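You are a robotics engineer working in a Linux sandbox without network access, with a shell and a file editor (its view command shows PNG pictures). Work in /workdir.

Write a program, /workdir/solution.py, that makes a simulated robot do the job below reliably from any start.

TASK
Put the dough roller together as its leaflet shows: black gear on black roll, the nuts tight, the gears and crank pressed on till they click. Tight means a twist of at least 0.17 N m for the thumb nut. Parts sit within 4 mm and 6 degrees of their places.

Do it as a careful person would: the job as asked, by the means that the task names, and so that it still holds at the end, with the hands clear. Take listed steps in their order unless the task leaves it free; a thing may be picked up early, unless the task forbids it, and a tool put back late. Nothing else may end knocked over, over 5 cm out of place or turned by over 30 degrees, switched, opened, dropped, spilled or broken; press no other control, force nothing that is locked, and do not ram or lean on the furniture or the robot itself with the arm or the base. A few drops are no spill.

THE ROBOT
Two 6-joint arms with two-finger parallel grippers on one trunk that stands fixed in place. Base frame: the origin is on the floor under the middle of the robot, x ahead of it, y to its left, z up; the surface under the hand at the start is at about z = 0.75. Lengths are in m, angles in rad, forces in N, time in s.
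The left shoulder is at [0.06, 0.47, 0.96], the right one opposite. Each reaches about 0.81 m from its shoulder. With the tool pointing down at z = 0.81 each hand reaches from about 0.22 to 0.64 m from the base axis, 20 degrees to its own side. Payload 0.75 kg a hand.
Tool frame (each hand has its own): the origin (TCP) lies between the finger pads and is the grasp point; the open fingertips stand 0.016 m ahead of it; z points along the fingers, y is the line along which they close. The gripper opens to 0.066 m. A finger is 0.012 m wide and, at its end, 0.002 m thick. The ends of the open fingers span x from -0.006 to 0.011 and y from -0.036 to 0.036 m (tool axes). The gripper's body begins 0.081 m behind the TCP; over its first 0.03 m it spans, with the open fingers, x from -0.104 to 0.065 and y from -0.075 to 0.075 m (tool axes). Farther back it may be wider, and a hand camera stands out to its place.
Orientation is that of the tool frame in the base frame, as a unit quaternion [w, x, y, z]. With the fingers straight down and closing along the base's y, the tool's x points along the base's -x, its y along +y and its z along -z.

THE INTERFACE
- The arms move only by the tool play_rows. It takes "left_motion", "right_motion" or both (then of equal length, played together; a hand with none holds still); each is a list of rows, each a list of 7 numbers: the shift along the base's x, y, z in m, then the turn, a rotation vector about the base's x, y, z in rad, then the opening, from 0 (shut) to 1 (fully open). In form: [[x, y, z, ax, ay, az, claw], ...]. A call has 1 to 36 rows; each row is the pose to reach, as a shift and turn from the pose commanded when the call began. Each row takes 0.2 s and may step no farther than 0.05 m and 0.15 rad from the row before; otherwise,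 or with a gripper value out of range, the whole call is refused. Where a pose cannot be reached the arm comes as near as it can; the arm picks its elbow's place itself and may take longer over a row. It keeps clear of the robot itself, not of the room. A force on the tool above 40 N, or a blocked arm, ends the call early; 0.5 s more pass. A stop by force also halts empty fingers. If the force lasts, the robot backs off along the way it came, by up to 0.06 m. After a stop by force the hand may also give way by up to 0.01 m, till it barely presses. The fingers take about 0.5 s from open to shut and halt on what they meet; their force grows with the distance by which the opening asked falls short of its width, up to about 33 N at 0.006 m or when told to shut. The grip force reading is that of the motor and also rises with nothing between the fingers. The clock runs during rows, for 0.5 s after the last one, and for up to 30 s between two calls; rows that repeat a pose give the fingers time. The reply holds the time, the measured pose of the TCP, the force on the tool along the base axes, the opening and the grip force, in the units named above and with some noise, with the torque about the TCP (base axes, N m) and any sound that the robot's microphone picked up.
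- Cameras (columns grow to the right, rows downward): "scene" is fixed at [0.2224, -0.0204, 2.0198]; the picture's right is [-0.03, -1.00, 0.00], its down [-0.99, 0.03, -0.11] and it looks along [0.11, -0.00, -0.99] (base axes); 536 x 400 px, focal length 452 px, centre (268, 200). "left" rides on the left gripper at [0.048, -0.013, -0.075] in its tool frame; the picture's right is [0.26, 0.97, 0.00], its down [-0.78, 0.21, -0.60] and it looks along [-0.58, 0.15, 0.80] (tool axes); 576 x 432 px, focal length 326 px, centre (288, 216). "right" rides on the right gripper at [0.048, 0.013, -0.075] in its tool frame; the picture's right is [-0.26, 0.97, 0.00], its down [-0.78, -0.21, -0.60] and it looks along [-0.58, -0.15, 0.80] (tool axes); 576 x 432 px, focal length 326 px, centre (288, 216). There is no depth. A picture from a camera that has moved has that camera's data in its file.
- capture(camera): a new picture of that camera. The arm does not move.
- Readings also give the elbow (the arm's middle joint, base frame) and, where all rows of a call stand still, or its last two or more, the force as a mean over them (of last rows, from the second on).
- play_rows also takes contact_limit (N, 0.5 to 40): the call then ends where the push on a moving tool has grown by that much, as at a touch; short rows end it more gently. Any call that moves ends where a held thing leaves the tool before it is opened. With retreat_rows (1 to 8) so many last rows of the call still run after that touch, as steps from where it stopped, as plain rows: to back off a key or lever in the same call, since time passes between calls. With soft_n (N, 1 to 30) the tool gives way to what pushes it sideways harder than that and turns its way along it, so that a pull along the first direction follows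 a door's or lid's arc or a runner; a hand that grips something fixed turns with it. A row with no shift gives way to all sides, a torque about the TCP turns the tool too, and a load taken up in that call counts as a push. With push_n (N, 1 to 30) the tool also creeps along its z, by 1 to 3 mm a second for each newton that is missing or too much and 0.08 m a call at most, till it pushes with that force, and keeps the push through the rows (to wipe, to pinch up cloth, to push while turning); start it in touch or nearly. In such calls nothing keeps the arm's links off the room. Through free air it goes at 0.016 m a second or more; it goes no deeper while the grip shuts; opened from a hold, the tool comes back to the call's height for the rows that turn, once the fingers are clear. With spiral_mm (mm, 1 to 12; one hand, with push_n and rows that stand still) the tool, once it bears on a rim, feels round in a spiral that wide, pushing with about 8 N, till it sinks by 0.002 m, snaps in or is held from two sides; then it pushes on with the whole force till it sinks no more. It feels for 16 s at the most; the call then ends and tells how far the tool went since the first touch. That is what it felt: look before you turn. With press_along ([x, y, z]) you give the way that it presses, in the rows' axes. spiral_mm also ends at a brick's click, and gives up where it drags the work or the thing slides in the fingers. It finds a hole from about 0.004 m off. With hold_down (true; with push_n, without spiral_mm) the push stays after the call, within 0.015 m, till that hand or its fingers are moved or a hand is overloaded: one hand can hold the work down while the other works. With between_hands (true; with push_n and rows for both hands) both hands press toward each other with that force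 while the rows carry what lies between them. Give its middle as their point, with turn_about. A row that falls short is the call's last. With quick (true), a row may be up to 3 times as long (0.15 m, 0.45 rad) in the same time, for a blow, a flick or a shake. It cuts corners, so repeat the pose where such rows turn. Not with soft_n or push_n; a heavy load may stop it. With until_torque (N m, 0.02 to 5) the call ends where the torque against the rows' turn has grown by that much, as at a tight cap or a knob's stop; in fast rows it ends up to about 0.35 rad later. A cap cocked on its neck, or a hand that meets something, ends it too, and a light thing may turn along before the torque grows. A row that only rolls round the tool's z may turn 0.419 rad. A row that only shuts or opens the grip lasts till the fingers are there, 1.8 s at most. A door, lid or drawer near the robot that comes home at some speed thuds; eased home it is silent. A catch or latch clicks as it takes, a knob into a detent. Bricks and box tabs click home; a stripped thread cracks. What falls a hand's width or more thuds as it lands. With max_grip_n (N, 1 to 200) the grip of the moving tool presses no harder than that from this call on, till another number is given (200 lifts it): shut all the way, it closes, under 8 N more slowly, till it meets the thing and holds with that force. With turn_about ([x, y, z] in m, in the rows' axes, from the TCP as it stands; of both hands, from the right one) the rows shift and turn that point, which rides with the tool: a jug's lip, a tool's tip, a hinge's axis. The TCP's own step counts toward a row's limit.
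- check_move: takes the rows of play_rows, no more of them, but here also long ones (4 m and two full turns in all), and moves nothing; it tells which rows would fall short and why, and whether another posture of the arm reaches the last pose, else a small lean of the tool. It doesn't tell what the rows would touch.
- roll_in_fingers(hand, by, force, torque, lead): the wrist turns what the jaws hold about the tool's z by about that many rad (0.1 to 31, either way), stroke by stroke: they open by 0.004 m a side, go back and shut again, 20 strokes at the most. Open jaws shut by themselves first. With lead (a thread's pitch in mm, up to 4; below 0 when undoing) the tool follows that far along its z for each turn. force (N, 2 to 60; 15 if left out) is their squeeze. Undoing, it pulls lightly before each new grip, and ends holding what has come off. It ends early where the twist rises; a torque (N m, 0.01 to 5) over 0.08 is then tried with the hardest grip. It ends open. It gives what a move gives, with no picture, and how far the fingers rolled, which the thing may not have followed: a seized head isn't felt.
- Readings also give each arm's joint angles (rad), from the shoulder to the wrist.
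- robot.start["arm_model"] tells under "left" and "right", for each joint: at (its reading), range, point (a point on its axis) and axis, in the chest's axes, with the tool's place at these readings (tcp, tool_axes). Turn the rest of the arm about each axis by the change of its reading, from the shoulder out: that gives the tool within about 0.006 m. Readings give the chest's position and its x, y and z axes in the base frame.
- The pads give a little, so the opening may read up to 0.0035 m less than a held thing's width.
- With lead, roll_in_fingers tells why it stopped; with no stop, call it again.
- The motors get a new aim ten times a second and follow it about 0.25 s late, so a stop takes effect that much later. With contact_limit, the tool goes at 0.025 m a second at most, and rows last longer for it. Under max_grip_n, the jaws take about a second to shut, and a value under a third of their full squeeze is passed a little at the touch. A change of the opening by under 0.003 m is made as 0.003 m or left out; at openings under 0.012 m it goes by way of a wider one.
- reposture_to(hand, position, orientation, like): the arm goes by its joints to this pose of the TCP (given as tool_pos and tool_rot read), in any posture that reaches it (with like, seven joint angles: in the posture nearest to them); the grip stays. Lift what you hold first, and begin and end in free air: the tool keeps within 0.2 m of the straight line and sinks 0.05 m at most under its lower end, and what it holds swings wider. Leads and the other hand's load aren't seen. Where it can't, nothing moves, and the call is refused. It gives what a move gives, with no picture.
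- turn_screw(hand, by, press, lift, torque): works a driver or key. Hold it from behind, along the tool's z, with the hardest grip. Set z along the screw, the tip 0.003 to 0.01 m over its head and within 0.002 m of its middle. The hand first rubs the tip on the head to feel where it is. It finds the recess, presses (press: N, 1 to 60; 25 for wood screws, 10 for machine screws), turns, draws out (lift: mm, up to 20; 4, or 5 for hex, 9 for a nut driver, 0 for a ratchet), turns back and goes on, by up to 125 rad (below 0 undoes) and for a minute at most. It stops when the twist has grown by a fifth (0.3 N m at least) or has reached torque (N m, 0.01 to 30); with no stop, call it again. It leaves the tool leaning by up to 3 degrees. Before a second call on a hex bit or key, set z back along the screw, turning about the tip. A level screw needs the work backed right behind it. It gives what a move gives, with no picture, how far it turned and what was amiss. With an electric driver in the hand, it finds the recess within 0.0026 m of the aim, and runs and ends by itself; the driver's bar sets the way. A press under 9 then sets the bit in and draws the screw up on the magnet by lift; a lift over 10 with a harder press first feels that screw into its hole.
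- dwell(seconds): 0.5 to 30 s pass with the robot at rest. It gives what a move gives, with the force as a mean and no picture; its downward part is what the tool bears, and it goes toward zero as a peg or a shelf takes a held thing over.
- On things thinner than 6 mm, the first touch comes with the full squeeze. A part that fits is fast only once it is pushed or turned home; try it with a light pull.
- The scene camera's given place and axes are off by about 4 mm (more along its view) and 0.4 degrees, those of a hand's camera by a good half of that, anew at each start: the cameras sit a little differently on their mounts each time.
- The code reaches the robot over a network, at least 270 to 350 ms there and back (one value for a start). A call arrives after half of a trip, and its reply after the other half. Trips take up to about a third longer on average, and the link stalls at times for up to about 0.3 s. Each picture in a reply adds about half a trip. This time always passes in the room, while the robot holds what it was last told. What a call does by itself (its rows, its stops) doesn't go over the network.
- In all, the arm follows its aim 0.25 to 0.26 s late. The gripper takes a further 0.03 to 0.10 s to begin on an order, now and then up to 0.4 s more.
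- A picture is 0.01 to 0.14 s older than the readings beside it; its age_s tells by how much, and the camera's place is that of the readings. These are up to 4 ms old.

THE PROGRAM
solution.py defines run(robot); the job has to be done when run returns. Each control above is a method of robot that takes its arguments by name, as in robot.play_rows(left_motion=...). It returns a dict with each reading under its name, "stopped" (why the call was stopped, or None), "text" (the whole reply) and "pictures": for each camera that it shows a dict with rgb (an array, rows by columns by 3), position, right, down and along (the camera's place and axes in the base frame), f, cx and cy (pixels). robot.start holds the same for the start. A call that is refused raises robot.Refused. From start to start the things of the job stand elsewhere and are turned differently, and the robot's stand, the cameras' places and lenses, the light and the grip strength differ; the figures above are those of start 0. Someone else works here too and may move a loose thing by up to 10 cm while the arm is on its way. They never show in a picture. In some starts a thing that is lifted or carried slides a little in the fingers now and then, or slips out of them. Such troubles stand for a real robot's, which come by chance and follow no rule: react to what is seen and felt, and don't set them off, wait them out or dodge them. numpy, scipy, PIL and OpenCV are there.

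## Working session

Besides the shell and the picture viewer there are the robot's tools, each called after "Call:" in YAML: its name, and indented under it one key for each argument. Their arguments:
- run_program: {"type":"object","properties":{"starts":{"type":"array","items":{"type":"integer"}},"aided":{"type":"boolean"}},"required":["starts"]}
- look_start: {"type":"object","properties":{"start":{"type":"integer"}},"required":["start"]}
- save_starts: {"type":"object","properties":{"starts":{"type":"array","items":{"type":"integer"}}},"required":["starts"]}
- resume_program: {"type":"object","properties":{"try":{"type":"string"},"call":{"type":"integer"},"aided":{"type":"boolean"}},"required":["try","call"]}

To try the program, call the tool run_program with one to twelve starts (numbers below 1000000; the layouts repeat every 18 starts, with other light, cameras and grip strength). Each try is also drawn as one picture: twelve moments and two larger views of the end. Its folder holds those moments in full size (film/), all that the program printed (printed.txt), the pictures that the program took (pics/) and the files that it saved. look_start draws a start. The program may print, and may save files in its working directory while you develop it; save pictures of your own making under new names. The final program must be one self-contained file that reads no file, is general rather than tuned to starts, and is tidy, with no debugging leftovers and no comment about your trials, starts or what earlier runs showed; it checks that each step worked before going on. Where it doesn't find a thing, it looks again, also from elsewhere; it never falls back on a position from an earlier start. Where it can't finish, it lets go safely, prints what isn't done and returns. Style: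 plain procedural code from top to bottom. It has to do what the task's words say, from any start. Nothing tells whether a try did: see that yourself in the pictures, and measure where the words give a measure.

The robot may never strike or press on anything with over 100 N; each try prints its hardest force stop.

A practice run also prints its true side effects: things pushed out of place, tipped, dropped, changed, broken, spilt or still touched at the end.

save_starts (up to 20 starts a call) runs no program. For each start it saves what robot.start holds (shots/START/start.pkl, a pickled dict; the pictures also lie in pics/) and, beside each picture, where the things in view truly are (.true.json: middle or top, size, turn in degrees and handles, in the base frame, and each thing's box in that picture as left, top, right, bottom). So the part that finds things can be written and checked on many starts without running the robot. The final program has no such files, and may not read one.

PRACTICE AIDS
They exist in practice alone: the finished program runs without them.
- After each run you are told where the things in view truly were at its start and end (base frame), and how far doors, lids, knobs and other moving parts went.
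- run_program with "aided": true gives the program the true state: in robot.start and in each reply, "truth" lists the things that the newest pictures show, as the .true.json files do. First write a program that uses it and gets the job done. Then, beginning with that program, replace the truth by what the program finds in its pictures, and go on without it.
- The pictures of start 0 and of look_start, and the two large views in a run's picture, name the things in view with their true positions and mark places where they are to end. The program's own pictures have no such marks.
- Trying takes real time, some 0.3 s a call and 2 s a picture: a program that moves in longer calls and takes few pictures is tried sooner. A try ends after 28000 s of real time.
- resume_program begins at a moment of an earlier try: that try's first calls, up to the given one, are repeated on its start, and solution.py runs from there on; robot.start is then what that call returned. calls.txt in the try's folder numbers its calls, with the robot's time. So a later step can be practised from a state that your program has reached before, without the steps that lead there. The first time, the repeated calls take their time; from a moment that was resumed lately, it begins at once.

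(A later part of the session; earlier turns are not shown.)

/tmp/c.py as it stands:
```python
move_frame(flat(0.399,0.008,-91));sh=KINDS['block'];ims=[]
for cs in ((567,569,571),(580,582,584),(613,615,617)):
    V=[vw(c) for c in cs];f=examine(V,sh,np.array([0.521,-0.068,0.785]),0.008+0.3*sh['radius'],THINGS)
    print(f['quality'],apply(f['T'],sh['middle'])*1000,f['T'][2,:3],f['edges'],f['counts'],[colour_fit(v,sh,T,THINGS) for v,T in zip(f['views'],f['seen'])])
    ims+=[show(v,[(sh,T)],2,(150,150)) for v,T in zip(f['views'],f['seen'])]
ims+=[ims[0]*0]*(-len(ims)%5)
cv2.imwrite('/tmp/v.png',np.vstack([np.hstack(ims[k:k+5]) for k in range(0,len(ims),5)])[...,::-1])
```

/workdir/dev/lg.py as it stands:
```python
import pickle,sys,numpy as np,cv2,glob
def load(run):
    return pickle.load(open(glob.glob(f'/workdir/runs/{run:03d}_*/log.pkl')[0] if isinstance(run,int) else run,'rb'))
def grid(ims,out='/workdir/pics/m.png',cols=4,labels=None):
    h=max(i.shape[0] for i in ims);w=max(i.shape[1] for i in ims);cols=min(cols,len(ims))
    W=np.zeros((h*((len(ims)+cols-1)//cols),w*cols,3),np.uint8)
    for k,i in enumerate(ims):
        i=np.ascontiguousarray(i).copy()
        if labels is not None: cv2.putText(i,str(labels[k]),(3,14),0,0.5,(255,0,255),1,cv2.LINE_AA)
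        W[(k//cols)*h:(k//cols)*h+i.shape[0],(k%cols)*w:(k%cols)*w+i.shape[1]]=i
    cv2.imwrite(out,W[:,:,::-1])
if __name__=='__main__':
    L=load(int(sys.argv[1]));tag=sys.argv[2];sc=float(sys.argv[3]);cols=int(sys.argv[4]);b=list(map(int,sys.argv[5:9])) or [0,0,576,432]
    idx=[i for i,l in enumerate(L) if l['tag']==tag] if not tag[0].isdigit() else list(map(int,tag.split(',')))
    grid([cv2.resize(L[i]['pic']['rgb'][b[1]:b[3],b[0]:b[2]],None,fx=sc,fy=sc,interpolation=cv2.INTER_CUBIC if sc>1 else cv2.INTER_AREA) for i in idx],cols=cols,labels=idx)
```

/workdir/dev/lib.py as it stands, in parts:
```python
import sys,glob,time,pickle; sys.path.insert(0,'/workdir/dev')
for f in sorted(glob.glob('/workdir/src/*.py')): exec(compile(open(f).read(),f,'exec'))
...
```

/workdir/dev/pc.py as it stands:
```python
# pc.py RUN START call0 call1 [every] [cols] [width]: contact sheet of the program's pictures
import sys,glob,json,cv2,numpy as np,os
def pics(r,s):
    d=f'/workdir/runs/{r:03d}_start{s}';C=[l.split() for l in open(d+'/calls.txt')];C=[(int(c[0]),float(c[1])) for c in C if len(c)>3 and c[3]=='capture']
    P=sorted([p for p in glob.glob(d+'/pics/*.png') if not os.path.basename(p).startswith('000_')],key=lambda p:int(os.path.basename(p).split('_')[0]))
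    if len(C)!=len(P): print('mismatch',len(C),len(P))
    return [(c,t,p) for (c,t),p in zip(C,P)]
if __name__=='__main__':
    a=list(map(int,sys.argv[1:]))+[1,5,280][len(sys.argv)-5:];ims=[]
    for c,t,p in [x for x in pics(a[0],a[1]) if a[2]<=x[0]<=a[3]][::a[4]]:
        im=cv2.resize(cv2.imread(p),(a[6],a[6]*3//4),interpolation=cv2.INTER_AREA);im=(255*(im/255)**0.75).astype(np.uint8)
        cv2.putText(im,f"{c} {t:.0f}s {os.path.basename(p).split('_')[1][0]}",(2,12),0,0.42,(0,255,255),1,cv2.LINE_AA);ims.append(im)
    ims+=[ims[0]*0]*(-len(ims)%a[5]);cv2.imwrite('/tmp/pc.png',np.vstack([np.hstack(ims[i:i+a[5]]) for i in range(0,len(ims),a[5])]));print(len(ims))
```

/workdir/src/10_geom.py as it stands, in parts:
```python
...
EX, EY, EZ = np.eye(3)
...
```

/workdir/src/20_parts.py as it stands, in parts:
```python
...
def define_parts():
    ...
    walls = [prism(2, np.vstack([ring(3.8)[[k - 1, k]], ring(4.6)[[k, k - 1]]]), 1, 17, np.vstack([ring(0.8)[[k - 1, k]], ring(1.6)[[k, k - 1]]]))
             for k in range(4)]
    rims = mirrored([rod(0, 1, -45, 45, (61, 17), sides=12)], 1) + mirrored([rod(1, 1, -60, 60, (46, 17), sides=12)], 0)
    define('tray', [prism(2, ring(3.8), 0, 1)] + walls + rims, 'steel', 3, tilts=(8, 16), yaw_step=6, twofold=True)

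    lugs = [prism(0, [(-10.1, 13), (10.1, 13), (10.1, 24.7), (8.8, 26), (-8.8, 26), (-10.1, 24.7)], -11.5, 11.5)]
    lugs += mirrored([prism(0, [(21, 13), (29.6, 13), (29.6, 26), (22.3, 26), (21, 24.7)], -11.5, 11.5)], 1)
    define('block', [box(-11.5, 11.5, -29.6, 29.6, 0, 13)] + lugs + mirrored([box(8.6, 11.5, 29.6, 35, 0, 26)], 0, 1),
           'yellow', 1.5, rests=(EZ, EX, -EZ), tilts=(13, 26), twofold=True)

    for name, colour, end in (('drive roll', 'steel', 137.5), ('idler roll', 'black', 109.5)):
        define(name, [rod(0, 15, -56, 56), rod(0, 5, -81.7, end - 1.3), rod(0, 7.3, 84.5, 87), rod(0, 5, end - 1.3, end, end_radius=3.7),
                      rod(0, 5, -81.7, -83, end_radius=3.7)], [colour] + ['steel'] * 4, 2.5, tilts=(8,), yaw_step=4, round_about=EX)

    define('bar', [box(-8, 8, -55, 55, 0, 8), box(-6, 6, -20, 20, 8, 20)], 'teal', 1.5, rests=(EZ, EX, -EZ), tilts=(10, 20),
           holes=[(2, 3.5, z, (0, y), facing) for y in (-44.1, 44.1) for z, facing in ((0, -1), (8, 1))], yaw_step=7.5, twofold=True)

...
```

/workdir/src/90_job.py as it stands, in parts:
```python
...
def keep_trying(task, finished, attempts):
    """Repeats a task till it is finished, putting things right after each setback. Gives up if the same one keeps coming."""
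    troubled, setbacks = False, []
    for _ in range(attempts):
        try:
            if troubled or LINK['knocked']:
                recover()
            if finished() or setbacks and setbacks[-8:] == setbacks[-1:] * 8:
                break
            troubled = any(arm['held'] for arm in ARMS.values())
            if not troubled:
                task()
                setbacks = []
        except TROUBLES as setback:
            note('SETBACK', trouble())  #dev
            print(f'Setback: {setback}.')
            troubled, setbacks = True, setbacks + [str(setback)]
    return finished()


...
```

```bash
cd /workdir && cat src/65_survey.py src/72_planning.py
```

```text
# ---------------------------------------------------------------- looking round

SIGHTINGS = []
SPOT_IN_PICTURE = unit([0, -0.25, 1])


def viewpoints(arm, targets, distances, steepness, margin, tries=600, lowest=0):
    """Random postures in which the hand's camera looks at one of the targets from free air."""
    azimuth, elevation = RNG.uniform(0, 2 * np.pi, tries), np.radians(RNG.uniform(*steepness, tries))
    R = turns(2, azimuth) @ turns(1, np.pi / 2 + elevation) @ turns(2, RNG.uniform(0, 2 * np.pi, tries))
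    eyes = np.reshape(targets, (-1, 3))[RNG.integers(np.size(targets) // 3, size=tries)] - R[:, :, 2] * RNG.uniform(*distances, (tries, 1))
    tools = poses(eyes, R @ upright_turn(SPOT_IN_PICTURE)) @ inv(arm['mount'])
    qs = postures(arm, tools[(tools[:, 2, :] @ np.c_[hand_points(OPEN), np.ones(120)].T).min(1) > lowest]).reshape(-1, 6)
    qs = qs[(np.abs(qs[:, 4]) > 0.3) & (np.abs(qs[:, 3]) < 1.9) & (qs[:, 2] > 0.45)][:tries // 4]
    return qs[clearance(arm, qs, OPEN, obstacles()[::4]) > margin] if len(qs) else qs


def joint_distance(qs, q):
    return norm((qs - q) * (2, 2, 1.5, 1, 1.5, 0.6))


def visit(arm, qs):
    """Takes a picture from each posture that can be reached, the nearest first."""
    views, qs = [], list(qs)
    park(other_arm(arm))
    while qs:
        try:
            travel(arm, qs.pop(int(joint_distance(np.array(qs), arm['q']).argmin())))
            views.append(look(arm['hand']))
        except Setback:
            pass
    return views


def sharpness_over(view, cells):
    rays = view['T'][:3, 3] - cells
    return in_sight(view, cells) * np.minimum(0.36 / norm(rays), 1) ** 2 * unit(rays)[:, 2] ** 2


def sweep(arm, cells, wanted, count):
    """Pictures that between them show these cells of the table; wanted tells how much each cell still needs."""
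    park(other_arm(arm))
    qs = viewpoints(arm, cells, (0.3, 0.42), (55, 90), 0.025, 1500, 0.93)
    if not len(qs):
        return []
    covers = np.array([sharpness_over(dict(arm['sample view'], T=T), cells) for T in tool_pose(arm, qs) @ arm['mount']])
    chosen = []
    for _ in range(count):
        best = np.argmax(covers @ wanted)
        chosen.append(qs[best])
        wanted *= 1 - 0.75 * covers[best]
        covers[joint_distance(qs, qs[best]) < 0.6] = 0
    return visit(arm, chosen)


def table_cells():
    cells = MAP[::8, ::8].reshape(-1, 3).astype(float)
    return cells[on_table(cells, 0) & (cells[:, 0] < TABLE['near'] + 0.53) & (cells[:, 1] < TABLE['right'] + 1.13)]


def survey():
    """Finds the frame and what stands round it, calibrates both arms on them and returns pictures of the whole table."""
    for arm in ARMS.values():
        reposture(arm, resting_aim(arm, arm['q']) - (0, 0.15, 0, 0, 0, 0))
        reposture(arm, resting_aim(arm, parking_posture(arm)))
    scene = look('scene')
    TABLE.update(right=-0.75)
    frame = find_landmark(scene, 'frame', clues([scene], KINDS['frame'], 1, (), 0.07)[0], 0.06, 36)
    for name, offset, reach in (('rack board', (0, 0.29, 0), 0.11), ('gear board', (0, -0.35, 0), 0.11), ('leaflet', (0.29, -0.04, 0), 0.12)):
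        find_landmark(scene, name, frame['T'][:3, 3] + offset, reach, 26)
    TABLE.update(right=-0.56)
    views = [scene]
    sightings = sightings_of(frame, views, fit(views, frame['shape'], frame['T'], belief(LYING_FLAT), (3, 2), doubt=3))
    for arm in ARMS.values():
        qs = viewpoints(arm, middle_of(frame), (0.27, 0.36), (42, 90), 0.028, 2000, 0.96)
        chosen = [qs[joint_distance(qs, arm['q']).argmin()]]
        while len(chosen) < 6:
            chosen.append(qs[np.min([joint_distance(qs, q) for q in chosen], 0).argmax()])
        seen = visit(arm, chosen)
        find_mount(arm, seen)
        arm['sample view'] = dict(seen[0], image=None, joints=dict(seen[0]['joints']))
        sightings += [sighting for view in seen for sighting in sight_frame(frame, view)]
        views += seen
    calibrate(sightings, views)
    find_table(views)
    cells = table_cells()
    wanted = np.prod([1 - 0.5 * sharpness_over(view, cells) for view in views], 0)
    for arm, count in ((ARMS['right'], 7), (ARMS['left'], 4)):
        views += sweep(arm, cells, wanted, count)
    for reaches in ((8, 6, 4, 3, 2), (3, 2)):
        sightings = []
        for thing in things_named('frame', 'rack board', 'gear board'):
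            sightings += sightings_of(thing, views, fit(views, thing['shape'], thing['T'], belief(LYING_FLAT), reaches, all_but(thing), 3))
        calibrate(sightings, views)
    find_table(views)
    SIGHTINGS.extend(sightings)
    return views


def look_round(centre=None, radius=0.0):
    """New pictures of the whole table, or of what lies within a radius of a spot."""
    cells = table_cells()
    cells = cells if centre is None else cells[norm(cells - centre) < radius]
    wanted, views = np.ones(len(cells)), []
    for arm in ARMS.values() if centre is None else [nearer_arm(centre)]:
        arm['claw'] = 1.0
        views += sweep(arm, cells, wanted, 6 if centre is None else 4) if len(cells) else []
    return views


PARTS = {'cover': 1, 'guard': 1, 'block': 2, 'bar': 2, 'idler roll': 1, 'drive roll': 1, 'black gear': 1, 'white gear': 1, 'crank': 1,
         'nut': 4, 'tray': 1, 'chute': 1}


def take_stock(views, least):
    """Adds the parts that the views show to the known things. Returns the names of those still missing."""
    for name, count in PARTS.items():
        missing = count - len(things_named(name))
        for found in find(views, name, missing) if missing else ():
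            note('stock', name, round(found['quality'], 2), truth_error(KINDS[name], found['T']))  #dev
            if found['quality'] > least:
                THINGS.append(dict(shape=KINDS[name], T=settled(KINDS[name], found['T']), state='loose', views=[]))
    return [name for name, count in PARTS.items() if len(things_named(name)) < count]


def nearer_arm(spot):
    return min(ARMS.values(), key=lambda arm: norm(spot - arm['shoulder']))


def close_views(arm, points, count, others, taken=()):
    """Pictures of some points from near by, each from another side than the pictures already taken."""
    spot = points.mean(0)
    radius = norm(points - spot).max()
    park(other_arm(arm))
    arm['claw'] = 1.0
    for farther in (0, 0.06, 0.12):
        qs = viewpoints(arm, spot, (0.11 + 0.8 * radius + farther, 0.16 + 1.6 * radius + farther), (32, 82), 0.016, 1600)
        if len(qs) > 12:
            break
    qs = qs[np.argsort(joint_distance(qs, arm['q']))[:50]]
    cameras = tool_pose(arm, qs) @ arm['mount']
    rays = cameras[:, :3, 3] - spot
    merits = np.array([unblocked(dict(arm['sample view'], T=T), points, others).mean() ** 2 for T in cameras]) / norm(rays)
    merits *= (0.5 + unit(rays)[:, 2]) / (1 + 0.15 * joint_distance(qs, arm['q']))
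    sides, chosen = [unit(view['T'][:3, 3] - spot) for view in taken], []
    while len(chosen) < min(count, len(qs)):
        k = np.argmax(merits * np.prod([np.minimum(norm(unit(rays) - side) / 0.7, 1) for side in sides], 0))
        chosen.append(qs[k])
        sides.append(unit(rays[k]))
    return visit(arm, chosen)


def marks_of(thing):
    return apply(thing['T'], thing['shape']['edge'][evenly(np.arange(len(thing['shape']['edge'])), 24)])


def inspect(thing):
    """Looks closely at a loose part to learn how it lies. If it is no longer there, it is searched for."""
    shape, others = thing['shape'], all_but(thing)
    for attempt in range(4):
        arm, views = nearer_arm(middle_of(thing)), []
        for count in (2, 1):
            views += close_views(arm, marks_of(thing), count, others, views)
            found = examine(views, shape, middle_of(thing), 0.008 + 0.3 * shape['radius'], others, [thing['T']])
            note('inspect', shape['name'], round(found['quality'], 2), found['quality'] and truth_error(shape, found['T']))  #dev
            found['quality'] and snap('inspect', found['views'], shape, found['seen'])  #dev
            if not 0.25 < found['quality'] < 0.6:
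                break
        if found['quality'] > 0.45 - 0.03 * attempt:
            thing.update(T=settled(shape, found['T']), views=found['views'])
            return
        search(thing, look_round(middle_of(thing), 0.14) if attempt == 0 else look_round(), attempt > 0)
    raise Setback(f"the {shape['name']} is not to be found")


def search(thing, views, everywhere):
    """Looks for a part that is no longer where it was: on the table and, if asked, also in the frame and the tray."""
    found = dict(quality=0)
    for among in (False, True)[:1 + everywhere]:
        if found['quality'] < SURE:
            found = max([found] + find(views, thing['shape']['name'], 1, all_but(thing), among), key=quality_of)
            note('search', among, thing['shape']['name'], round(found['quality'], 2), found['quality'] and truth_error(thing['shape'], found['T']))  #dev
    if found['quality'] > 0.3:
        thing['T'] = settled(thing['shape'], found['T'])
        thing.pop('way', None)


# ---------------------------------------------------------------- planning who carries a part, and by way of where

HANDS = ('left', 'right')
STAND_OFF = 0.045
HOP_COST = 3.0
STANDS = {'drive roll': (), 'idler roll': (), 'white gear': (EX, -EX, EZ), 'black gear': (EX, -EX, EZ), 'block': (EZ, EX, EY), 'nut': (EZ, EX),
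          'bar': (EZ, EX), 'cover': (EZ, EX, -EX), 'crank': (EY, -EY), 'guard': KINDS['guard']['rests'][:1], 'chute': KINDS['chute']['rests'][:2]}
# An overturned part is set down askew, with one of these directions up, and falls from there into a pose in which it stands.
TOPPLES = {'guard': unit([(0.35, -0.25, 0.9), (-0.35, -0.25, 0.9), (0, -0.87, -0.5)]), 'bar': unit([(0.77, 0, -0.64)])}


def backed(tool, distance):
    return shifted(tool, -distance * tool[:3, 2])


def posture_cost(q):
    """Postures are poor with the elbow stretched, the wrist straight or a joint near its end."""
    ends = np.minimum(q - LOW, HIGH - q)[..., 3:].min(-1)
    cost = (12 * np.maximum(0.9 - q[..., 2], 0) ** 2 + 10 * np.maximum(0.6 - np.abs(q[..., 4]), 0) ** 2 + 20 * np.maximum(0.35 - ends, 0) ** 2
            + 100 * np.maximum(q[..., 1] - HIGH[1] + 0.12, 0) ** 2 + 0.3 * (np.abs(q[..., 3]) > 1.9))
    return np.where((q[..., 2] > 0.45) & (np.abs(q[..., 4]) > 0.22) & (ends > 0.1), cost, np.inf)


def lean_cost(tools, way):
    return 0.8 * (1 - tools[..., :3, 2] @ unit(way))


def stance(arm, tool, grasp, way, cloud, stand_off=STAND_OFF, caution=1):
    """The cost and posture of holding a part that comes or leaves along the way, with room for the open hand to come and go."""
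    tools = np.array([tool, backed(tool, stand_off / 3), backed(tool, stand_off), shifted(tool, -way / 2), shifted(tool, -way)])
    gap = hand_room(tools[:1], grasp['opening'], cloud, 0.006)[0]
    if gap < 0.0008:
        return np.inf, None
    qs = postures(arm, tools)
    costs = np.where(np.abs(qs - qs[0]).max((0, 2)) < 0.8, posture_cost(qs[0]), np.inf)
    costs[~((qs[..., 2] > 0.38) & (qs[..., 4] * np.sign(qs[0, :, 4]) > 0.15)).all(0)] = np.inf
    for k in np.argsort(costs):
        if costs[k] < np.inf and arm_room(arm, qs[:, k], True).min() > 0.008:
            gap = min(gap, hand_room(tools[1:3], grasp['opening'], cloud, 0.006).min(), hand_room(tools[[0, 3, 4]], grasp['width'], cloud, 0.006).min())
            if gap > 0.0008:
                return lean_cost(tool, way) + caution * (costs[k] + 0.08 * max(5 - gap / MM, 0) ** 2), qs[0, k]
    return np.inf, None


def site(places, way, grasps, extra=0.0, caution=1):
    """Some poses of a part, with a first, hopeful cost for each hand, grasp and twin. With caution, awkward holds cost more."""
    places, tools = np.reshape(places, (-1, 4, 4)), np.array([grasp['tools'] for grasp in grasps])
    costs = np.full((len(places), 2) + tools.shape[:2], np.inf, np.float32)
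    corners = np.c_[hand_points(0.013)[[0, 1, 2, 3, 4, 5, 6, 7] + list(range(48, 84))], np.ones(44)]
    for k, T in enumerate(places):
        placed = T @ tools
        fits = (placed[..., 2, :] @ corners.T).min(-1) > TABLE_Z - 0.003
        for h, hand in enumerate(HANDS):
            near = fits & (norm(placed[..., :3, :] @ (0, 0, -0.2, 1) - ARMS[hand]['shoulder']) < 0.603)
            if near.any():
                costs[k, h][near] = caution * posture_cost(postures(ARMS[hand], placed[near])).min(1) + lean_cost(placed[near], way)
    extra = np.zeros(len(places)) + extra
    costs += extra[:, None, None, None]
    return dict(places=places, way=way, extra=extra, costs=costs, least=costs.min(3), known={}, stand_off=STAND_OFF, caution=caution, surcharge=0)


def free_spots(radius, cloud, keep_out):
    """Flat, free spots for a thing of this size: some near each arm and some that both may reach. Also how tight each is."""
    cells = MAP[::3, ::3].reshape(-1, 3).astype(float)
    ring = cells[:, None] + np.c_[circle(radius + 0.004, sides=8), np.zeros(8)]
    floors = floor_under(ring)
    cells[:, 2] = floors[:, 0]
    freedom = np.minimum(cKDTree(np.vstack([cloud, keep_out])[:, :2]).query(cells[:, :2])[0] - radius, room_gap(cells + 0.1 * EZ) - radius)
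    good = (np.ptp(floors, axis=1) == 0) & (cells[:, 2] < BOARD_Z + 0.001) & on_table(cells, radius + 0.012) & (freedom > 0.006)
    good &= room_gap(ring + 0.02 * EZ).min(1) > 0.004
    cells, tightness = cells[good], np.maximum(1 - freedom[good] / 0.05, 0)
    left, right = (norm(cells - ARMS[hand]['shoulder'] * (1, 1, 0) - cells * EZ) for hand in HANDS)
    chosen = []
    for distance, count in ((np.abs(left - 0.45), 3), (np.abs(right - 0.45), 3), (np.maximum(left, right), 4), (left + right + np.maximum(left - 0.57, 0) * 3, 2),
                            (left + right + np.maximum(right - 0.57, 0) * 3, 2)):
        merits = -distance - 0.08 * tightness ** 2
        for _ in range(count if len(cells) else 0):
            for k in chosen:
                merits[norm(cells - cells[k]) < 0.05] = -np.inf
            chosen += [merits.argmax()] * int(merits.max() > -np.inf)
    return cells[chosen], tightness[chosen]


def staging(shape, grasps, cloud, keep_out=np.zeros((0, 3)), ups=None):
    """Poses in which a part may be put down for a while: those in which it stands firmly, or with the given directions up."""
    places, extra = [], []
    for up in STANDS.get(shape['name'], shape['rests']) if ups is None else ups:
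        corners = (shape['corners'] - shape['middle']) @ upright_turn(up).T
        turning = shape['round_about'] is None or abs(up @ shape['round_about']) < 0.9
        yaws = turns(2, np.radians(np.arange(0, 180 if shape['twofold'] and up[2] > 0.9 else 360, 30 if turning else 360)))
        for spot, tightness in zip(*free_spots(norm(corners[:, :2]).max(), cloud, keep_out)):
            for R in yaws @ upright_turn(up):
                places.append(pose(spot - corners[:, 2].min() * EZ - R @ shape['middle'], R))
                extra.append(0.3 * tightness)
    return site(places, -0.04 * EZ, grasps, np.array(extra), 3)


def settle(where, k, h, g, grasps, cloud):
    """Checks the best twin of a hopeful entry in full. Returns the cost, the tool's pose and the posture once it has stood the check."""
    twin = where['costs'][k, h, g].argmin()
    if (k, h, g, twin) in where['known']:
        return where['known'][k, h, g, twin]
    tool = where['places'][k] @ grasps[g]['tools'][twin]
    cost, q = stance(ARMS[HANDS[h]], tool, grasps[g], where['way'], nearby(cloud, tool[None, :3, 3], 0.27), where['stand_off'], where['caution'])
    where['known'][k, h, g, twin] = dict(tool=tool, q=q, T=tool @ inv(grasps[g]['tools'][0]), arm=ARMS[HANDS[h]], grasp=grasps[g], place=k)
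    where['costs'][k, h, g, twin] = cost + where['extra'][k]
    where['least'][k, h, g] = where['costs'][k, h, g].min()
    return None


def cheapest_way(start, between, goal, grasps, cloud):
    """The cheapest chain of holds from the start to the goal, through up to three places between. Returns its cost and its holds."""
    own = np.array([grasp['cost'] for grasp in grasps], np.float32)
    for _ in range(3000):
        onward, resting = [goal['least'].min(0, initial=np.inf) + goal['surcharge'] + own], []
        for _ in range(3 if between and len(between['places']) else 0):
            resting.append((between['least'] + onward[-1]).min((1, 2)))
            onward.append((between['least'] + resting[-1][:, None, None]).min(0) + own + HOP_COST)
        totals = start['least'].min(0) + np.array(onward)
        hops, h, g = np.unravel_index(totals.argmin(), totals.shape)
        if totals.min() == np.inf:
            break
        entries = [(start, start['least'][:, h, g].argmin(), h, g)]
        for level in range(hops - 1, -1, -1):
            k = (between['least'][:, h, g] + resting[level]).argmin()
            entries.append((between, k, h, g))
            h, g = np.unravel_index((between['least'][k] + onward[level]).argmin(), onward[level].shape)
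            entries.append((between, k, h, g))
        entries.append((goal, goal['least'][:, h, g].argmin(), h, g))
        holds = [settle(*entry, grasps, cloud) for entry in entries]
        if all(holds):
            return totals.min(), holds
    return np.inf, None


def is_along_stud(grasp):
    return grasp['tools'][0][2, 2] < -0.99


def seat_site(thing, steps, grasps):
    """Some seats for one kind of part as a goal. A hand that has failed there pays a toll. The crank may go on turned about its shaft.
    A nut that is held askew can only be set on its stud, to be taken anew from above."""
    step, places = steps[0], frame_pose() @ np.array([step['T'] for step in steps])
    angles = np.radians(np.arange(-120, 121, 15)) if step['name'] == 'crank' else np.zeros(1)
    way = frame_pose()[:3, :3] @ step['way'] * (step['entry'] + 0.015)
    goal = site(places @ poses(np.zeros(3), turns(0, angles)), way, grasps, 0.5 * np.abs(angles))
    surcharge = np.where([grasp['firm'] for grasp in grasps], 0, np.inf)
    if step['name'] == 'nut':
        surcharge = np.where([is_along_stud(grasp) for grasp in grasps], 0, np.inf if thing.get('started') else HOP_COST - 0.5)
    return dict(goal, surcharge=surcharge + thing.get('tolls', 0), stand_off=STAND_OFF * (0.2 if step['name'] == 'guard' else 1))


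def plan(thing, steps, ignored=()):
    """The first carry toward one of some seats: the holds at its start and end, and the step if the end is that step's seat."""
    grasps, cloud = grasps_of(thing['shape']), obstacles(thing, *ignored)
    start, goal = site(thing['T'], way_out(thing), grasps), seat_site(thing, steps, grasps)
    cost, holds = cheapest_way(start, None, goal, grasps, cloud)
    if cost > HOP_COST + 1.5 and not thing.get('started'):
        cost, holds = cheapest_way(start, staging(thing['shape'], grasps, cloud), goal, grasps, cloud)
    if not holds:
        return dict(cost=np.inf)
    return dict(cost=cost, start=holds[0], end=holds[1], step=steps[holds[1]['place'] % len(steps)] if len(holds) == 2 else None)


def way_out(thing):
    """The way along which a part came to where it is: back along it the part comes free. A started part is only eased."""
    way = thing.get('way', -0.045 * EZ)
    return unit(way) * (1e-4 if thing['shape']['name'] in FASTENED else 0.011) if thing.get('started') else way
```

```bash
cd /workdir && cat src/80_fitting.py
```

```text
# ---------------------------------------------------------------- putting parts into their seats

NUT_TWIST = 0.3
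WRIST_END = 2.7


def move_frame(T):
    """The frame has been shifted, and with it all that is mounted on it."""
    frame = things_named('frame')[0]
    shift = lying_at(T[:3, 3], np.arctan2(T[1, 0], T[0, 0])) @ inv(lying_at(frame['T'][:3, 3], np.arctan2(frame['T'][1, 0], frame['T'][0, 0])))
    for thing in [frame] + [step['thing'] for step in STEPS if step['thing']]:
        thing['T'] = shift @ thing['T']


def fit_frame(views, others=()):
    """The frame in some views: where it is believed to be or, if that fits clearly better, shifted."""
    frame = things_named('frame')[0]
    fits = [fit(views, frame['shape'], frame['T'], belief([spread, spread, 0.0003, 0.001, 0.001, 5 * spread]), reaches, all_but(frame) + list(others), 2)
            for spread, reaches in ((0.001, (10, 7, 5, 3, 2)), (0.008, (26, 18, 12, 8, 5, 3, 2)))]
    steady, moved = (found['edges'] @ found['counts'] / (found['counts'].sum() + 20) for found in fits)
    found = fits[int(moved > steady + 0.03)]
    note('  frame', round(steady, 2), round(moved, 2), found['counts'], difference(found['seen'][-1], frame['T']) * [1000, 1000, 1000, 57, 57, 57])  #dev
    snap('frame', views, frame['shape'], found['seen'], all_but(frame))  #dev
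    if max(steady, moved) < 0.22 and found['counts'].sum() > 200:
        frame['lost'] = True
        raise Setback('the frame is not where it was')
    if moved > max(steady + 0.1, 0.55) and found['counts'].sum() > 200 and mismatch(frame['shape'], fits[1]['T'], frame['T']) > 0.008:
        note('FRAME MOVED')  #dev
        move_frame(fits[1]['T'])
    return found


def frame_seen(view):
    """The frame's pose as this view shows it, which takes the arm's remaining error out.
    If the part in that hand hides the frame, the other hand's camera has to help from here on."""
    thing = view['arm']['held']
    if not (thing and thing['hides frame']):
        found = fit_frame([view])
        if found['edges'][0] > 0.25 and found['counts'][0] > 30:
            return found['seen'][0]
        if thing:
            thing.update({'hides frame': True, 'in doubt': True})
    return frame_pose()


def anchor(views, others=()):
    """Sets the cameras' poses right by the frame in their pictures."""
    found = fit_frame(views, others)
    for view, seen, edges, count in zip(views, found['seen'], found['edges'], found['counts']):
        if edges > 0.25 and count > 30:
            view['T'] = frame_pose() @ inv(seen) @ view['T']


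def second_look(arm):
    """One camera tells badly how the held part lies. The other hand's looks from two sides, and the part's pose is corrected."""
    thing, helper, tool = arm['held'], other_arm(arm), tool_of(arm)
    shape, blinded, pad = thing['shape'], is_blinded(arm), apply(tool, (0, 0, 0.01))
    fingers = [solid + EY * arm['width'] / 2 for solid in KINDS['finger']['solids']]
    gripper = dict(shape=make_shape(mirrored(fingers, 1) + [box(*(corners.T.ravel() / MM)) for corners in BODY], 20), T=tool)
    others, thing['T'] = all_but(thing) + [gripper], tool @ thing['in hand']
    views = close_views(helper, marks_of(thing), 2 + blinded, others, [] if blinded else [dict(T=tool @ arm['mount'])])
    park(helper)
    view = look(arm['hand'])
    see_held(arm, view)
    if not views:
        thing['in doubt'] = False
        return
    anchor(views, [gripper])
    own = inv(frame_seen(view)) @ thing['T']
    own, thing['in doubt'] = frame_pose() @ own, False

    def fitted(T, reaches):
        return judge(views, shape, fit(views, shape, T, belief([0.004] * 3 + [0.03] * 3), reaches, others, 0.5), others)
    found = max([fitted(own, reaches) for reaches in ((6, 4, 3, 2), (14, 10, 7, 5, 3, 2))], key=quality_of)
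    changes = [np.r_[0, 0, 0, angle * tool[:3, 1]] for angle in (0.12, -0.12, 0.25, -0.25, 0.4, -0.4, 0.55, -0.55)]
    changes += [np.r_[tool[:3, [0, 2]] @ slide, 0, 0, 0] for slide in circle(0.006, sides=6)]
    slid = max([fitted(nudged(own, change, pad), (14, 10, 7, 5, 3, 2)) for change in changes], key=quality_of)
    note('  second look', round(found['quality'], 2), round(slid['quality'], 2), found['counts'], found['edges'], *[difference(inv(frame_pose()) @ aligned(shape, f['T'], own), inv(frame_pose()) @ own) * [1000, 1000, 1000, 57, 57, 57] for f in (found, slid)], truth_error(shape, found['T']))  #dev
    found = slid if slid['quality'] > found['quality'] + 0.04 + min(12 * mismatch(shape, slid['T'], found['T']), 0.1) else found
    snap('second', views, shape, found['seen'], others)  #dev
    if found['quality'] > 0.3 and found['counts'].sum() > max(25, 20 * (mismatch(shape, found['T'], own) / MM - 2)):
        change = inv(own) @ aligned(shape, found['T'], own)
        thing.update({'in hand': thing['in hand'] @ change, 'correction': thing['correction'] @ change})


def leading_point(shape, T, way):
    """The middle of the side of a part that goes in first."""
    corners = apply(T, shape['corners'])
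    return T[:3, 3] + way * np.max((corners - T[:3, 3]) @ way)


def left_to_go(arm, T, way):
    return (T[:3, 3] - (tool_of(arm) @ arm['held']['in hand'])[:3, 3]) @ way


def seat_seen(arm, place, step):
    """Looks at the held part and the frame. Returns the pose of the seat (place, in the frame's axes) and the way in."""
    view = look(arm['hand'])
    see_held(arm, view)
    frame = frame_seen(view)
    return frame @ place, frame[:3, :3] @ step['way']


def hover(arm, place, step, height, within=0.4 * MM):
    """Lines the held part up with its seat, at a height before it. While its pose is in doubt it keeps a little farther off,
    and the other hand looks at it."""
    thing = arm['held']
    for _ in range(5):
        T, way = seat_seen(arm, place, step)
        aloft = shifted(T, -way * (height + 0.005 * thing['in doubt']))
        tool = tool_for(arm, aloft)
        far = miss(arm, tool)
        if far > 0.003:
            glide(arm, tool, 0.006)
        if thing['in doubt']:
            second_look(arm)
            check_hold(arm, place)
            continue
        line_up(arm, tool, leading_point(thing['shape'], aloft, way), way, min(thing['shape']['radius'], 0.05), within)
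        if far < 15 * within:
            break
    return T, way


def check_hold(arm, place):
    """Makes sure that the hand will have room at the seat, with the part as it now lies in the fingers. Each time it asks for less."""
    thing = arm['held']
    if hand_room(tool_for(arm, frame_pose() @ place)[None], thing['grasp']['opening'], obstacles())[0] < -0.0015 * (1 + thing.get('cramped', 0)):
        thing['cramped'] = thing.get('cramped', 0) + 1
        raise Setback(f"the {thing['shape']['name']} has turned too far in the fingers")


def come_before(arm, hold, place, step):
    """Carries the held part to where it is still clear of the frame, and lines it up there."""
    T, way, cloud = frame_pose() @ place, frame_pose()[:3, :3] @ step['way'], obstacles()
    check_hold(arm, place)
    height = step['entry'] + 0.013
    q = nearest_posture(arm, tool_for(arm, shifted(T, -way * height)), hold['q'])
    while clearance(arm, q, arm['width'], cloud)[0] < 0.009 and height < step['entry'] + 0.05:
        if not np.any(np.abs(postures(arm, tool_for(arm, shifted(T, -way * (height + 0.005))))[0] - q).max(1) < 0.5):
            break
        height += 0.005
        q = nearest_posture(arm, tool_for(arm, shifted(T, -way * height)), q)
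    travel(arm, q)
    if height > step['entry'] + 0.014:
        hover(arm, place, step, height, 0.8 * MM)


def rub(arm, T, way, radius):
    """Takes the held part round its way in, in a small loop made with the light joints, while it bears gently along the way."""
    shape, along = arm['held']['shape'], np.outer(way, way)
    centre = nearest_posture(arm, tool_for(arm, shifted(T, -way * left_to_go(arm, T, way))), arm['q'])
    point = leading_point(shape, tool_of(arm) @ arm['held']['in hand'], way)
    J, outward = jacobian(arm, centre, point), unit(np.cross(way, point - arm['shoulder']))
    weights = np.block([[np.eye(3), 0 * along], [0 * along, min(shape['radius'], 0.05) * (0.35 * np.eye(3) + 0.65 * along)]])
    angles = np.linspace(0, 2 * np.pi, 17)[:, None]
    ring = np.cos(angles) * outward + np.sin(angles) * np.cross(way, outward)
    loop = np.c_[radius * ring, np.sin(3 * angles) * way * min(0.4 * radius / shape['radius'], 0.03)]
    A = weights @ J
    qs = centre + np.linalg.solve(A.T @ A + np.diag([1e-5, 10, 2e-3, 1e-5, 1e-5, 1e-5]), A.T @ weights @ loop.T).T
    ways = np.clip(np.diff(np.vstack([centre, qs]), axis=0) / 0.0006, -1, 1) * (1, 0, 1, 1, 1, 1)
    ways[0, 2] = 0
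    aims = resting_aim(arm, qs) + 0.9 * ways * friction_band(arm, centre) + GIVE * ((4 * way + 0.6 * np.cross(way, ring)) @ J[:3])
    play({arm['hand']: np.vstack([aims, resting_aim(arm, qs[-1]) + GIVE * (4 * way @ J[:3])])})


def feel_in(arm, T, way, end, enough):
    """Slides the held part on till it is so far from its seat (end), in short steps that keep any touch gentle.
    Where it is held up farther out than is enough, it is rubbed round the spot till it slips in."""
    radii, lead, left, rubbed_at = [], 0, left_to_go(arm, T, way), np.inf
    log = []  #dev
    while left > end and not has_lost(arm):
        stride = np.clip(left - end + 0.001, 0.0025, 0.0035)
        follow(arm, straight(arm, tool_for(arm, shifted(T, -way * (left - stride - lead))), 0.0018), hold=1)
        gone = left - left_to_go(arm, T, way)
        lead = np.clip(lead + 0.5 * (stride - gone), -0.002, 0.002)
        log.append(where(arm, T, way))  #dev
        if gone < 0.35 * stride:
            if left < rubbed_at - 0.004:
                radii, rubbed_at = [0.003, 0.0022, 0.0013], left
            if left - gone < enough or not radii:
                break
            rub(arm, T, way, radii.pop())
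            lead /= 2
            log.append('R' + where(arm, T, way))  #dev
        left = left_to_go(arm, T, way)
    note('  feel', ' '.join(log))  #dev


def enter(arm, place, step, entry, end, enough):
    """Puts the held part in from a height (entry) and looks whether it has come far enough. Returns the seat's pose and the way in."""
    across = np.eye(3)[np.abs(step['way']) < 0.5]
    for attempt, offset in enumerate(np.vstack([np.zeros((3, 2)), circle(0.002, sides=4)]) @ across):
        arm['held']['in doubt'] |= is_blinded(arm) or attempt in (1, 2, 5)
        T, way = hover(arm, shifted(place, offset), step, entry + 0.003)
        feel_in(arm, T, way, end, enough)
        seen, way = seat_seen(arm, place, step)
        note('  entry', step['name'], attempt, round(left_to_go(arm, T, way) * 1000, 1), 'seen', where(arm, seen, way), 'of', enough * 1000)  #dev
        seen = shifted(seen, way * ((T - seen)[:3, 3] @ way) / 2)
        aside = norm(np.cross((seen - tool_of(arm) @ arm['held']['in hand'])[:3, 3], way))
        if left_to_go(arm, seen, way) < enough + min(attempt + 1, 3) * 0.5 * MM and aside < 0.0045 + 0.05 * entry:
            return seen, way
        glide(arm, shifted(tool_of(arm), -way * max(entry + 0.004 - left_to_go(arm, seen, way), 0.005)), 0.005)
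    raise Setback(f"the {step['name']} does not go in")


def start_in(arm, place, step, started):
    """Brings the held part as far as it goes without force. The cover passes the nuts and the gears a little aside."""
    name, entry = step['name'], 0.008 if started else step['entry']
    if started and name in FASTENED:
        return seat_seen(arm, place, step)
    if name in PRESSED:
        return enter(arm, place, step, entry, entry - 0.009, entry - 0.006)
    if name == 'nut':
        return enter(arm, place, step, entry, 0.003, 0.009)
    if name == 'cover':
        return enter(arm, shifted(place, 0.0025 * EX), step, entry, 0.0105, 0.0125)
    return enter(arm, place, step, entry, -0.004, 0.003)


def lower_cover(arm, T, way):
    """Leans the cover's outer wall on the boss that guides it and slides it down."""
    T = shifted(T, -0.004 * T[:3, 0])
    glide(arm, tool_for(arm, shifted(T, -way * 0.0105)))
    feel_in(arm, T, way, -0.004, 0.003)
    return True


def bed_in(arm, T, way):
    """Rubs the tray on the base, so that it drops between the ridges that hold it."""
    rub(arm, T, way, 0.0025)
    note('  bedded', where(arm, T, way))  #dev
    return True


def press_on(arm, T, way):
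    """Presses a gear or the crank along its shaft till it snaps home. The joints are aimed so that the push is straight."""
    SOUNDS.clear()
    force, left = 0, left_to_go(arm, T, way)
    for _ in range(40):
        stride = 0.008 if left > 0.012 else 0.003
        aims = aims_along(arm, straight(arm, tool_for(arm, shifted(T, -way * (left - stride))), 0.002))[0]
        play({arm['hand']: aims + GIVE * (way @ jacobian(arm, arm['q'], T[:3, 3] - way * left)[:3]) * force})
        gone, left = left - left_to_go(arm, T, way), left_to_go(arm, T, way)
        note('  press', force, 'left', round(left * 1000, 1), felt(arm), difference(tool_of(arm), tool_for(arm, shifted(T, -way * left))) * [1000, 1000, 1000, 57, 57, 57])  #dev
        if any('snap' in sound or 'click' in sound for sound in SOUNDS):
            return True
        if force > 42 or left < -0.012 or has_lost(arm):
            break
        force = force + 4 if gone < 0.4 * stride else max(force - 2 * (gone > stride), 0)
    return False


def tighten(arm):
    """Turns on in small steps with the full grip. Returns whether the twist rose to what a tight nut takes."""
    set_fingers(arm, 0, max_grip_n=200)
    twists = [0]
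    for turned in range(16):
        reply = spin(arm, 0.06 if twists[-1] < 0.18 else 0.03)
        twists.append(-np.array(reply[arm['hand'] + '_torque']) @ tool_of(arm)[:3, 2])
        note('   twist', round(twists[-1], 2), round(arm['q'][5], 3))  #dev
        if twists[-1] > NUT_TWIST or (turned > 3 and twists[-1] < 0.11):
            break
    return max(twists) > NUT_TWIST - 0.05


def over_stud(arm, T, way):
    """The tool's pose for turning a nut, rolled as it now is. The fingertips stay above the bar's rib."""
    R = tool_of(arm)[:3, :3]
    return pose(T[:3, 3] - way * (0.0095 + TIP), turn(np.cross(R[:, 2], way)) @ R)


def open_round_nut(arm, T, way):
    set_fingers(arm, 0.0315, max_grip_n=200)
    if miss(arm, over_stud(arm, T, way)) > 0.0018:
        glide(arm, over_stud(arm, T, way), 0.004, 0.0015)


def screw_on(arm, T, way):
    """Runs a nut down its stud with strokes of the wrist, the last ones slowly, and tightens it.
    The first stroke is a full one too, so that the thread has caught before the fingers open."""
    nut = arm['held']
    nut['turned'] = nut.get('turned', 0) if nut.get('started') else 0
    if not is_along_stud(nut['grasp']):
        return False
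    for _ in range(14):
        set_fingers(arm, 0, max_grip_n=15)
        if arm['width'] < 0.019:
            break
        if nut['turned'] == 0 and arm['q'][5] * arm['side'] > 1 - WRIST_END:
            spin(arm, 0.5 - WRIST_END - arm['q'][5] * arm['side'], 0.3)
        before = arm['q'][5] * arm['side']
        stopped = spin(arm, max(WRIST_END - 0.6 - before, 0.01), 0.17 if nut['turned'] > 29.5 else 0.41, until_torque=0.12)['stopped']
        nut['turned'] += arm['q'][5] * arm['side'] - before
        note('  stroke', round(nut['turned'], 1), bool(stopped), in_frame(arm), felt(arm))  #dev
        if stopped and norm(np.cross((T - tool_of(arm))[:3, 3], way)) > 0.003:
            open_round_nut(arm, T, way)
        if (stopped or nut['turned'] > 36) and tighten(arm):
            return True
        open_round_nut(arm, T, way)
        spin(arm, -WRIST_END - arm['q'][5] * arm['side'])
    return False


def drive_home(arm, T, way, name):
    """Finishes what was started. Returns whether it felt right; the part stays where it is in any case."""
    finish = press_on if name in PRESSED else {'nut': screw_on, 'cover': lower_cover, 'tray': bed_in}.get(name)
    try:
        return not finish or finish(arm, T, way)
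    except TROUBLES:
        note('SETBACK in finishing', trouble())  #dev
        return False


def is_seated(step, offset):
    """Whether a part is in its place. The rolls have some end play, which the gears and the crank share; the tray has play too,
    but must lie flat. A nut's lean can't be told, and the crank turns freely."""
    name = step['name']
    play = 0.003 * (name in PRESSED or 'roll' in name)
    shift = offset[:3] - np.clip(offset[0], -play, play) * EX
    if name == 'tray':
        return norm(shift[:2]) < 0.0042 and abs(shift[2]) < 0.002 and norm(offset[3:5]) < 0.02 and abs(offset[5]) < 0.075
    return norm(shift[:2]) < 0.003 and abs(shift[2]) < 0.0028 and (name == 'nut' or norm(offset[3 + (name == 'crank'):]) < 0.075)


def check_seat(arm, thing, step):
    """Measures how a part sits in the frame. Returns its offset from its place (a shift and a turn in the frame's axes),
    or None if it is not clearly seen there. A poor fit is held against all other ways in which the part might lie."""
    shape, others, views = thing['shape'], all_but(thing), [look(arm['hand'])]
    home = aligned(shape, frame_pose() @ step['T'], thing['T'])
    clear = 0.33 if step['name'] == 'nut' else max(0.48 - 0.05 * step['checks'], 0.33)
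    short = [shifted(home, frame_pose()[:3, 0] * out) for out in np.arange(0.005, step['entry'], 0.005) if step['name'] in PRESSED]
    step['checks'] += 1

    def fitted(T, spreads, reaches):
        prior = belief(spreads, frame_pose()[:3, :3])
        return judge(views, shape, fit(views, shape, T, prior, reaches, others, 0.5), others)
    for count in (1, 2):
        views += close_views(arm, marks_of(thing), count, others, views)
        anchor(views)
        free = max([fitted(T, [0.004] * 3 + [0.08] * 3, (12, 8, 6, 4, 3, 2)) for T in [home, thing['T']] + short], key=quality_of)
        slid = shifted(home, np.clip(free['T'][:3, 3] - home[:3, 3], -0.004, 0.004) * (1, 1, 0))
        seated = max([fitted(T, [0.002, 0.002, 0.0005, 0.005, 0.005, 0.02], (5, 4, 3, 2)) for T in (home, slid)], key=quality_of)
        found = free if free['quality'] > seated['quality'] + 0.04 else seated
        if found['quality'] < 0.56 and step['name'] != 'nut':
            otherwise = examine(views, shape, apply(home, shape['middle']), 0.008 + 0.3 * shape['radius'], others)
            note('  otherwise', round(otherwise['quality'], 2), otherwise['quality'] and truth_error(shape, otherwise['T']))  #dev
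            found = otherwise if otherwise['quality'] > found['quality'] + 0.08 else found
        T = aligned(shape, found['T'], home)
        offset = difference(inv(frame_pose()) @ T, inv(frame_pose()) @ home)
        note('  seat', round(seated['quality'], 2), round(free['quality'], 2), found['counts'], offset * [1000, 1000, 1000, 57, 57, 57], 'truth', truth_seat(step))  #dev
        snap('seat', views[-count - 1:], shape, [T] * (count + 1), others)  #dev
        if found['quality'] > clear + 0.07 and is_seated(step, offset):
            break
    if found['quality'] < clear:
        return None
    thing.update(T=T, views=views)
    return offset
```

```bash
cd /workdir && python3 - <<'E'
import sys
sys.path.insert(0,'/workdir/dev');from ed import *
sub('20',"'yellow', 1.5, rests=(EZ, EX, -EZ)","'yellow', 1.5, rests=(EZ, EX, EY, -EZ)")
sub('90',"setbacks[-8:] == setbacks[-1:] * 8","setbacks[-5:] == setbacks[-1:] * 5")
E
cat dev/lib.py | head -30; time python3 dev/t25.py 46 720003 /tmp/c.py
```

```text
import sys,glob,time,pickle; sys.path.insert(0,'/workdir/dev')
for f in sorted(glob.glob('/workdir/src/*.py')): exec(compile(open(f).read(),f,'exec'))
from lg import load,grid
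np.set_printoptions(precision=2,suppress=True,linewidth=170)
def show(view,items,sc=1,size=None,centre=None,others=(),cols=((255,0,255),(0,255,0),(0,200,255))):
    im=np.clip((view['image']/15.)**2-8,0,255);im=(255*(im/255)**0.8).astype(np.uint8)
    im[view['free']==0]=im[view['free']==0]*[1,0.8,0.8]
    if size is None: o=np.zeros(2);size=im.shape[1::-1]
    else:
        if centre is None: centre=project(view,apply(items[0][1],items[0][0]['middle']))[0]
        o=np.array(centre)-np.array(size)/2
    im=cv2.warpAffine(im,np.array([[sc,0,-o[0]*sc],[0,sc,-o[1]*sc]]),(int(size[0]*sc),int(size[1]*sc)),flags=cv2.INTER_CUBIC)
    for it in items:
        sh,T=it[:2];idx=edges_in_view(view,sh,T,[t for t in others if t['T'] is not T])[0]
        if len(idx)==0: continue
        for p in (project(view,apply(T,sh['edge'][idx]))[0]-o)*sc: cv2.circle(im,tuple(int(x) for x in np.round(p*16)),int(8+3*min(sc,2)),cols[it[2] if len(it)>2 else 0],-1,cv2.LINE_AA,4)
    return im
def views11(n):
    L=load(f'/workdir/runs/011_start{n}/log.pkl');CASTS.clear();THINGS.clear();set_up_arms(L[0]['start']);return L
def view_of(l):
    take_readings(l['read']);return make_view(l['cam'],l['pic'])
def calibrated(n):
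    L=views11(n);c,s,T=pickle.load(open(f'/workdir/dev/cal{n}.pkl','rb'));SCENE_CALIBRATION[:]=s
    for h in c: ARMS[h]['calibration'],ARMS[h]['mount']=c[h]
    V=[view_of(l) for l in L[1:]]
    for v,l in zip(V,L[1:]): v['tag']=l['tag'];v['l']=l
    return V,T
def rect(V,T,lo,hi,z,sc=2,step=20):
    # best-view mosaic on plane z of frame T (mm); picture right=+x, up=+y
    a=np.arange(lo[0],hi[0],1/sc);b=np.arange(hi[1],lo[1],-1/sc)
[0.53 0.04 0.75] {'near': np.float64(0.2990000000000001), 'right': np.float64(-0.6379999999999999), 'depth': 0.8, 'length': 1.2}
0.6416445894837063 [522.47 -68.27 784.09] [-0.  1. -0.] [0.81 0.84 0.77] [293 337 275] [[np.float32(0.49102092), np.float32(0.0)], [np.float32(0.61467713), np.float32(0.0)], [np.float32(0.6682478), np.float32(0.0)]]
0.6236299069049634 [522.   -68.99 781.45] [-0.02  1.   -0.01] [0.85 0.71 0.83] [172 246  95] [[np.float32(0.90442353), np.float32(0.0)], [np.float32(0.341522), np.float32(0.0)], [np.float32(0.7073822), np.float32(0.0)]]
0.6077517911468651 [522.29 -68.48 784.19] [0. 1. 0.] [0.8  0.82 0.78] [220 319 440] [[np.float32(0.8635956), np.float32(0.0)], [np.float32(0.34335175), np.float32(0.0)], [np.float32(0.4902404), np.float32(0.0)]]
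real	0m4.449s
user	0m6.302s
sys	0m0.171s
```

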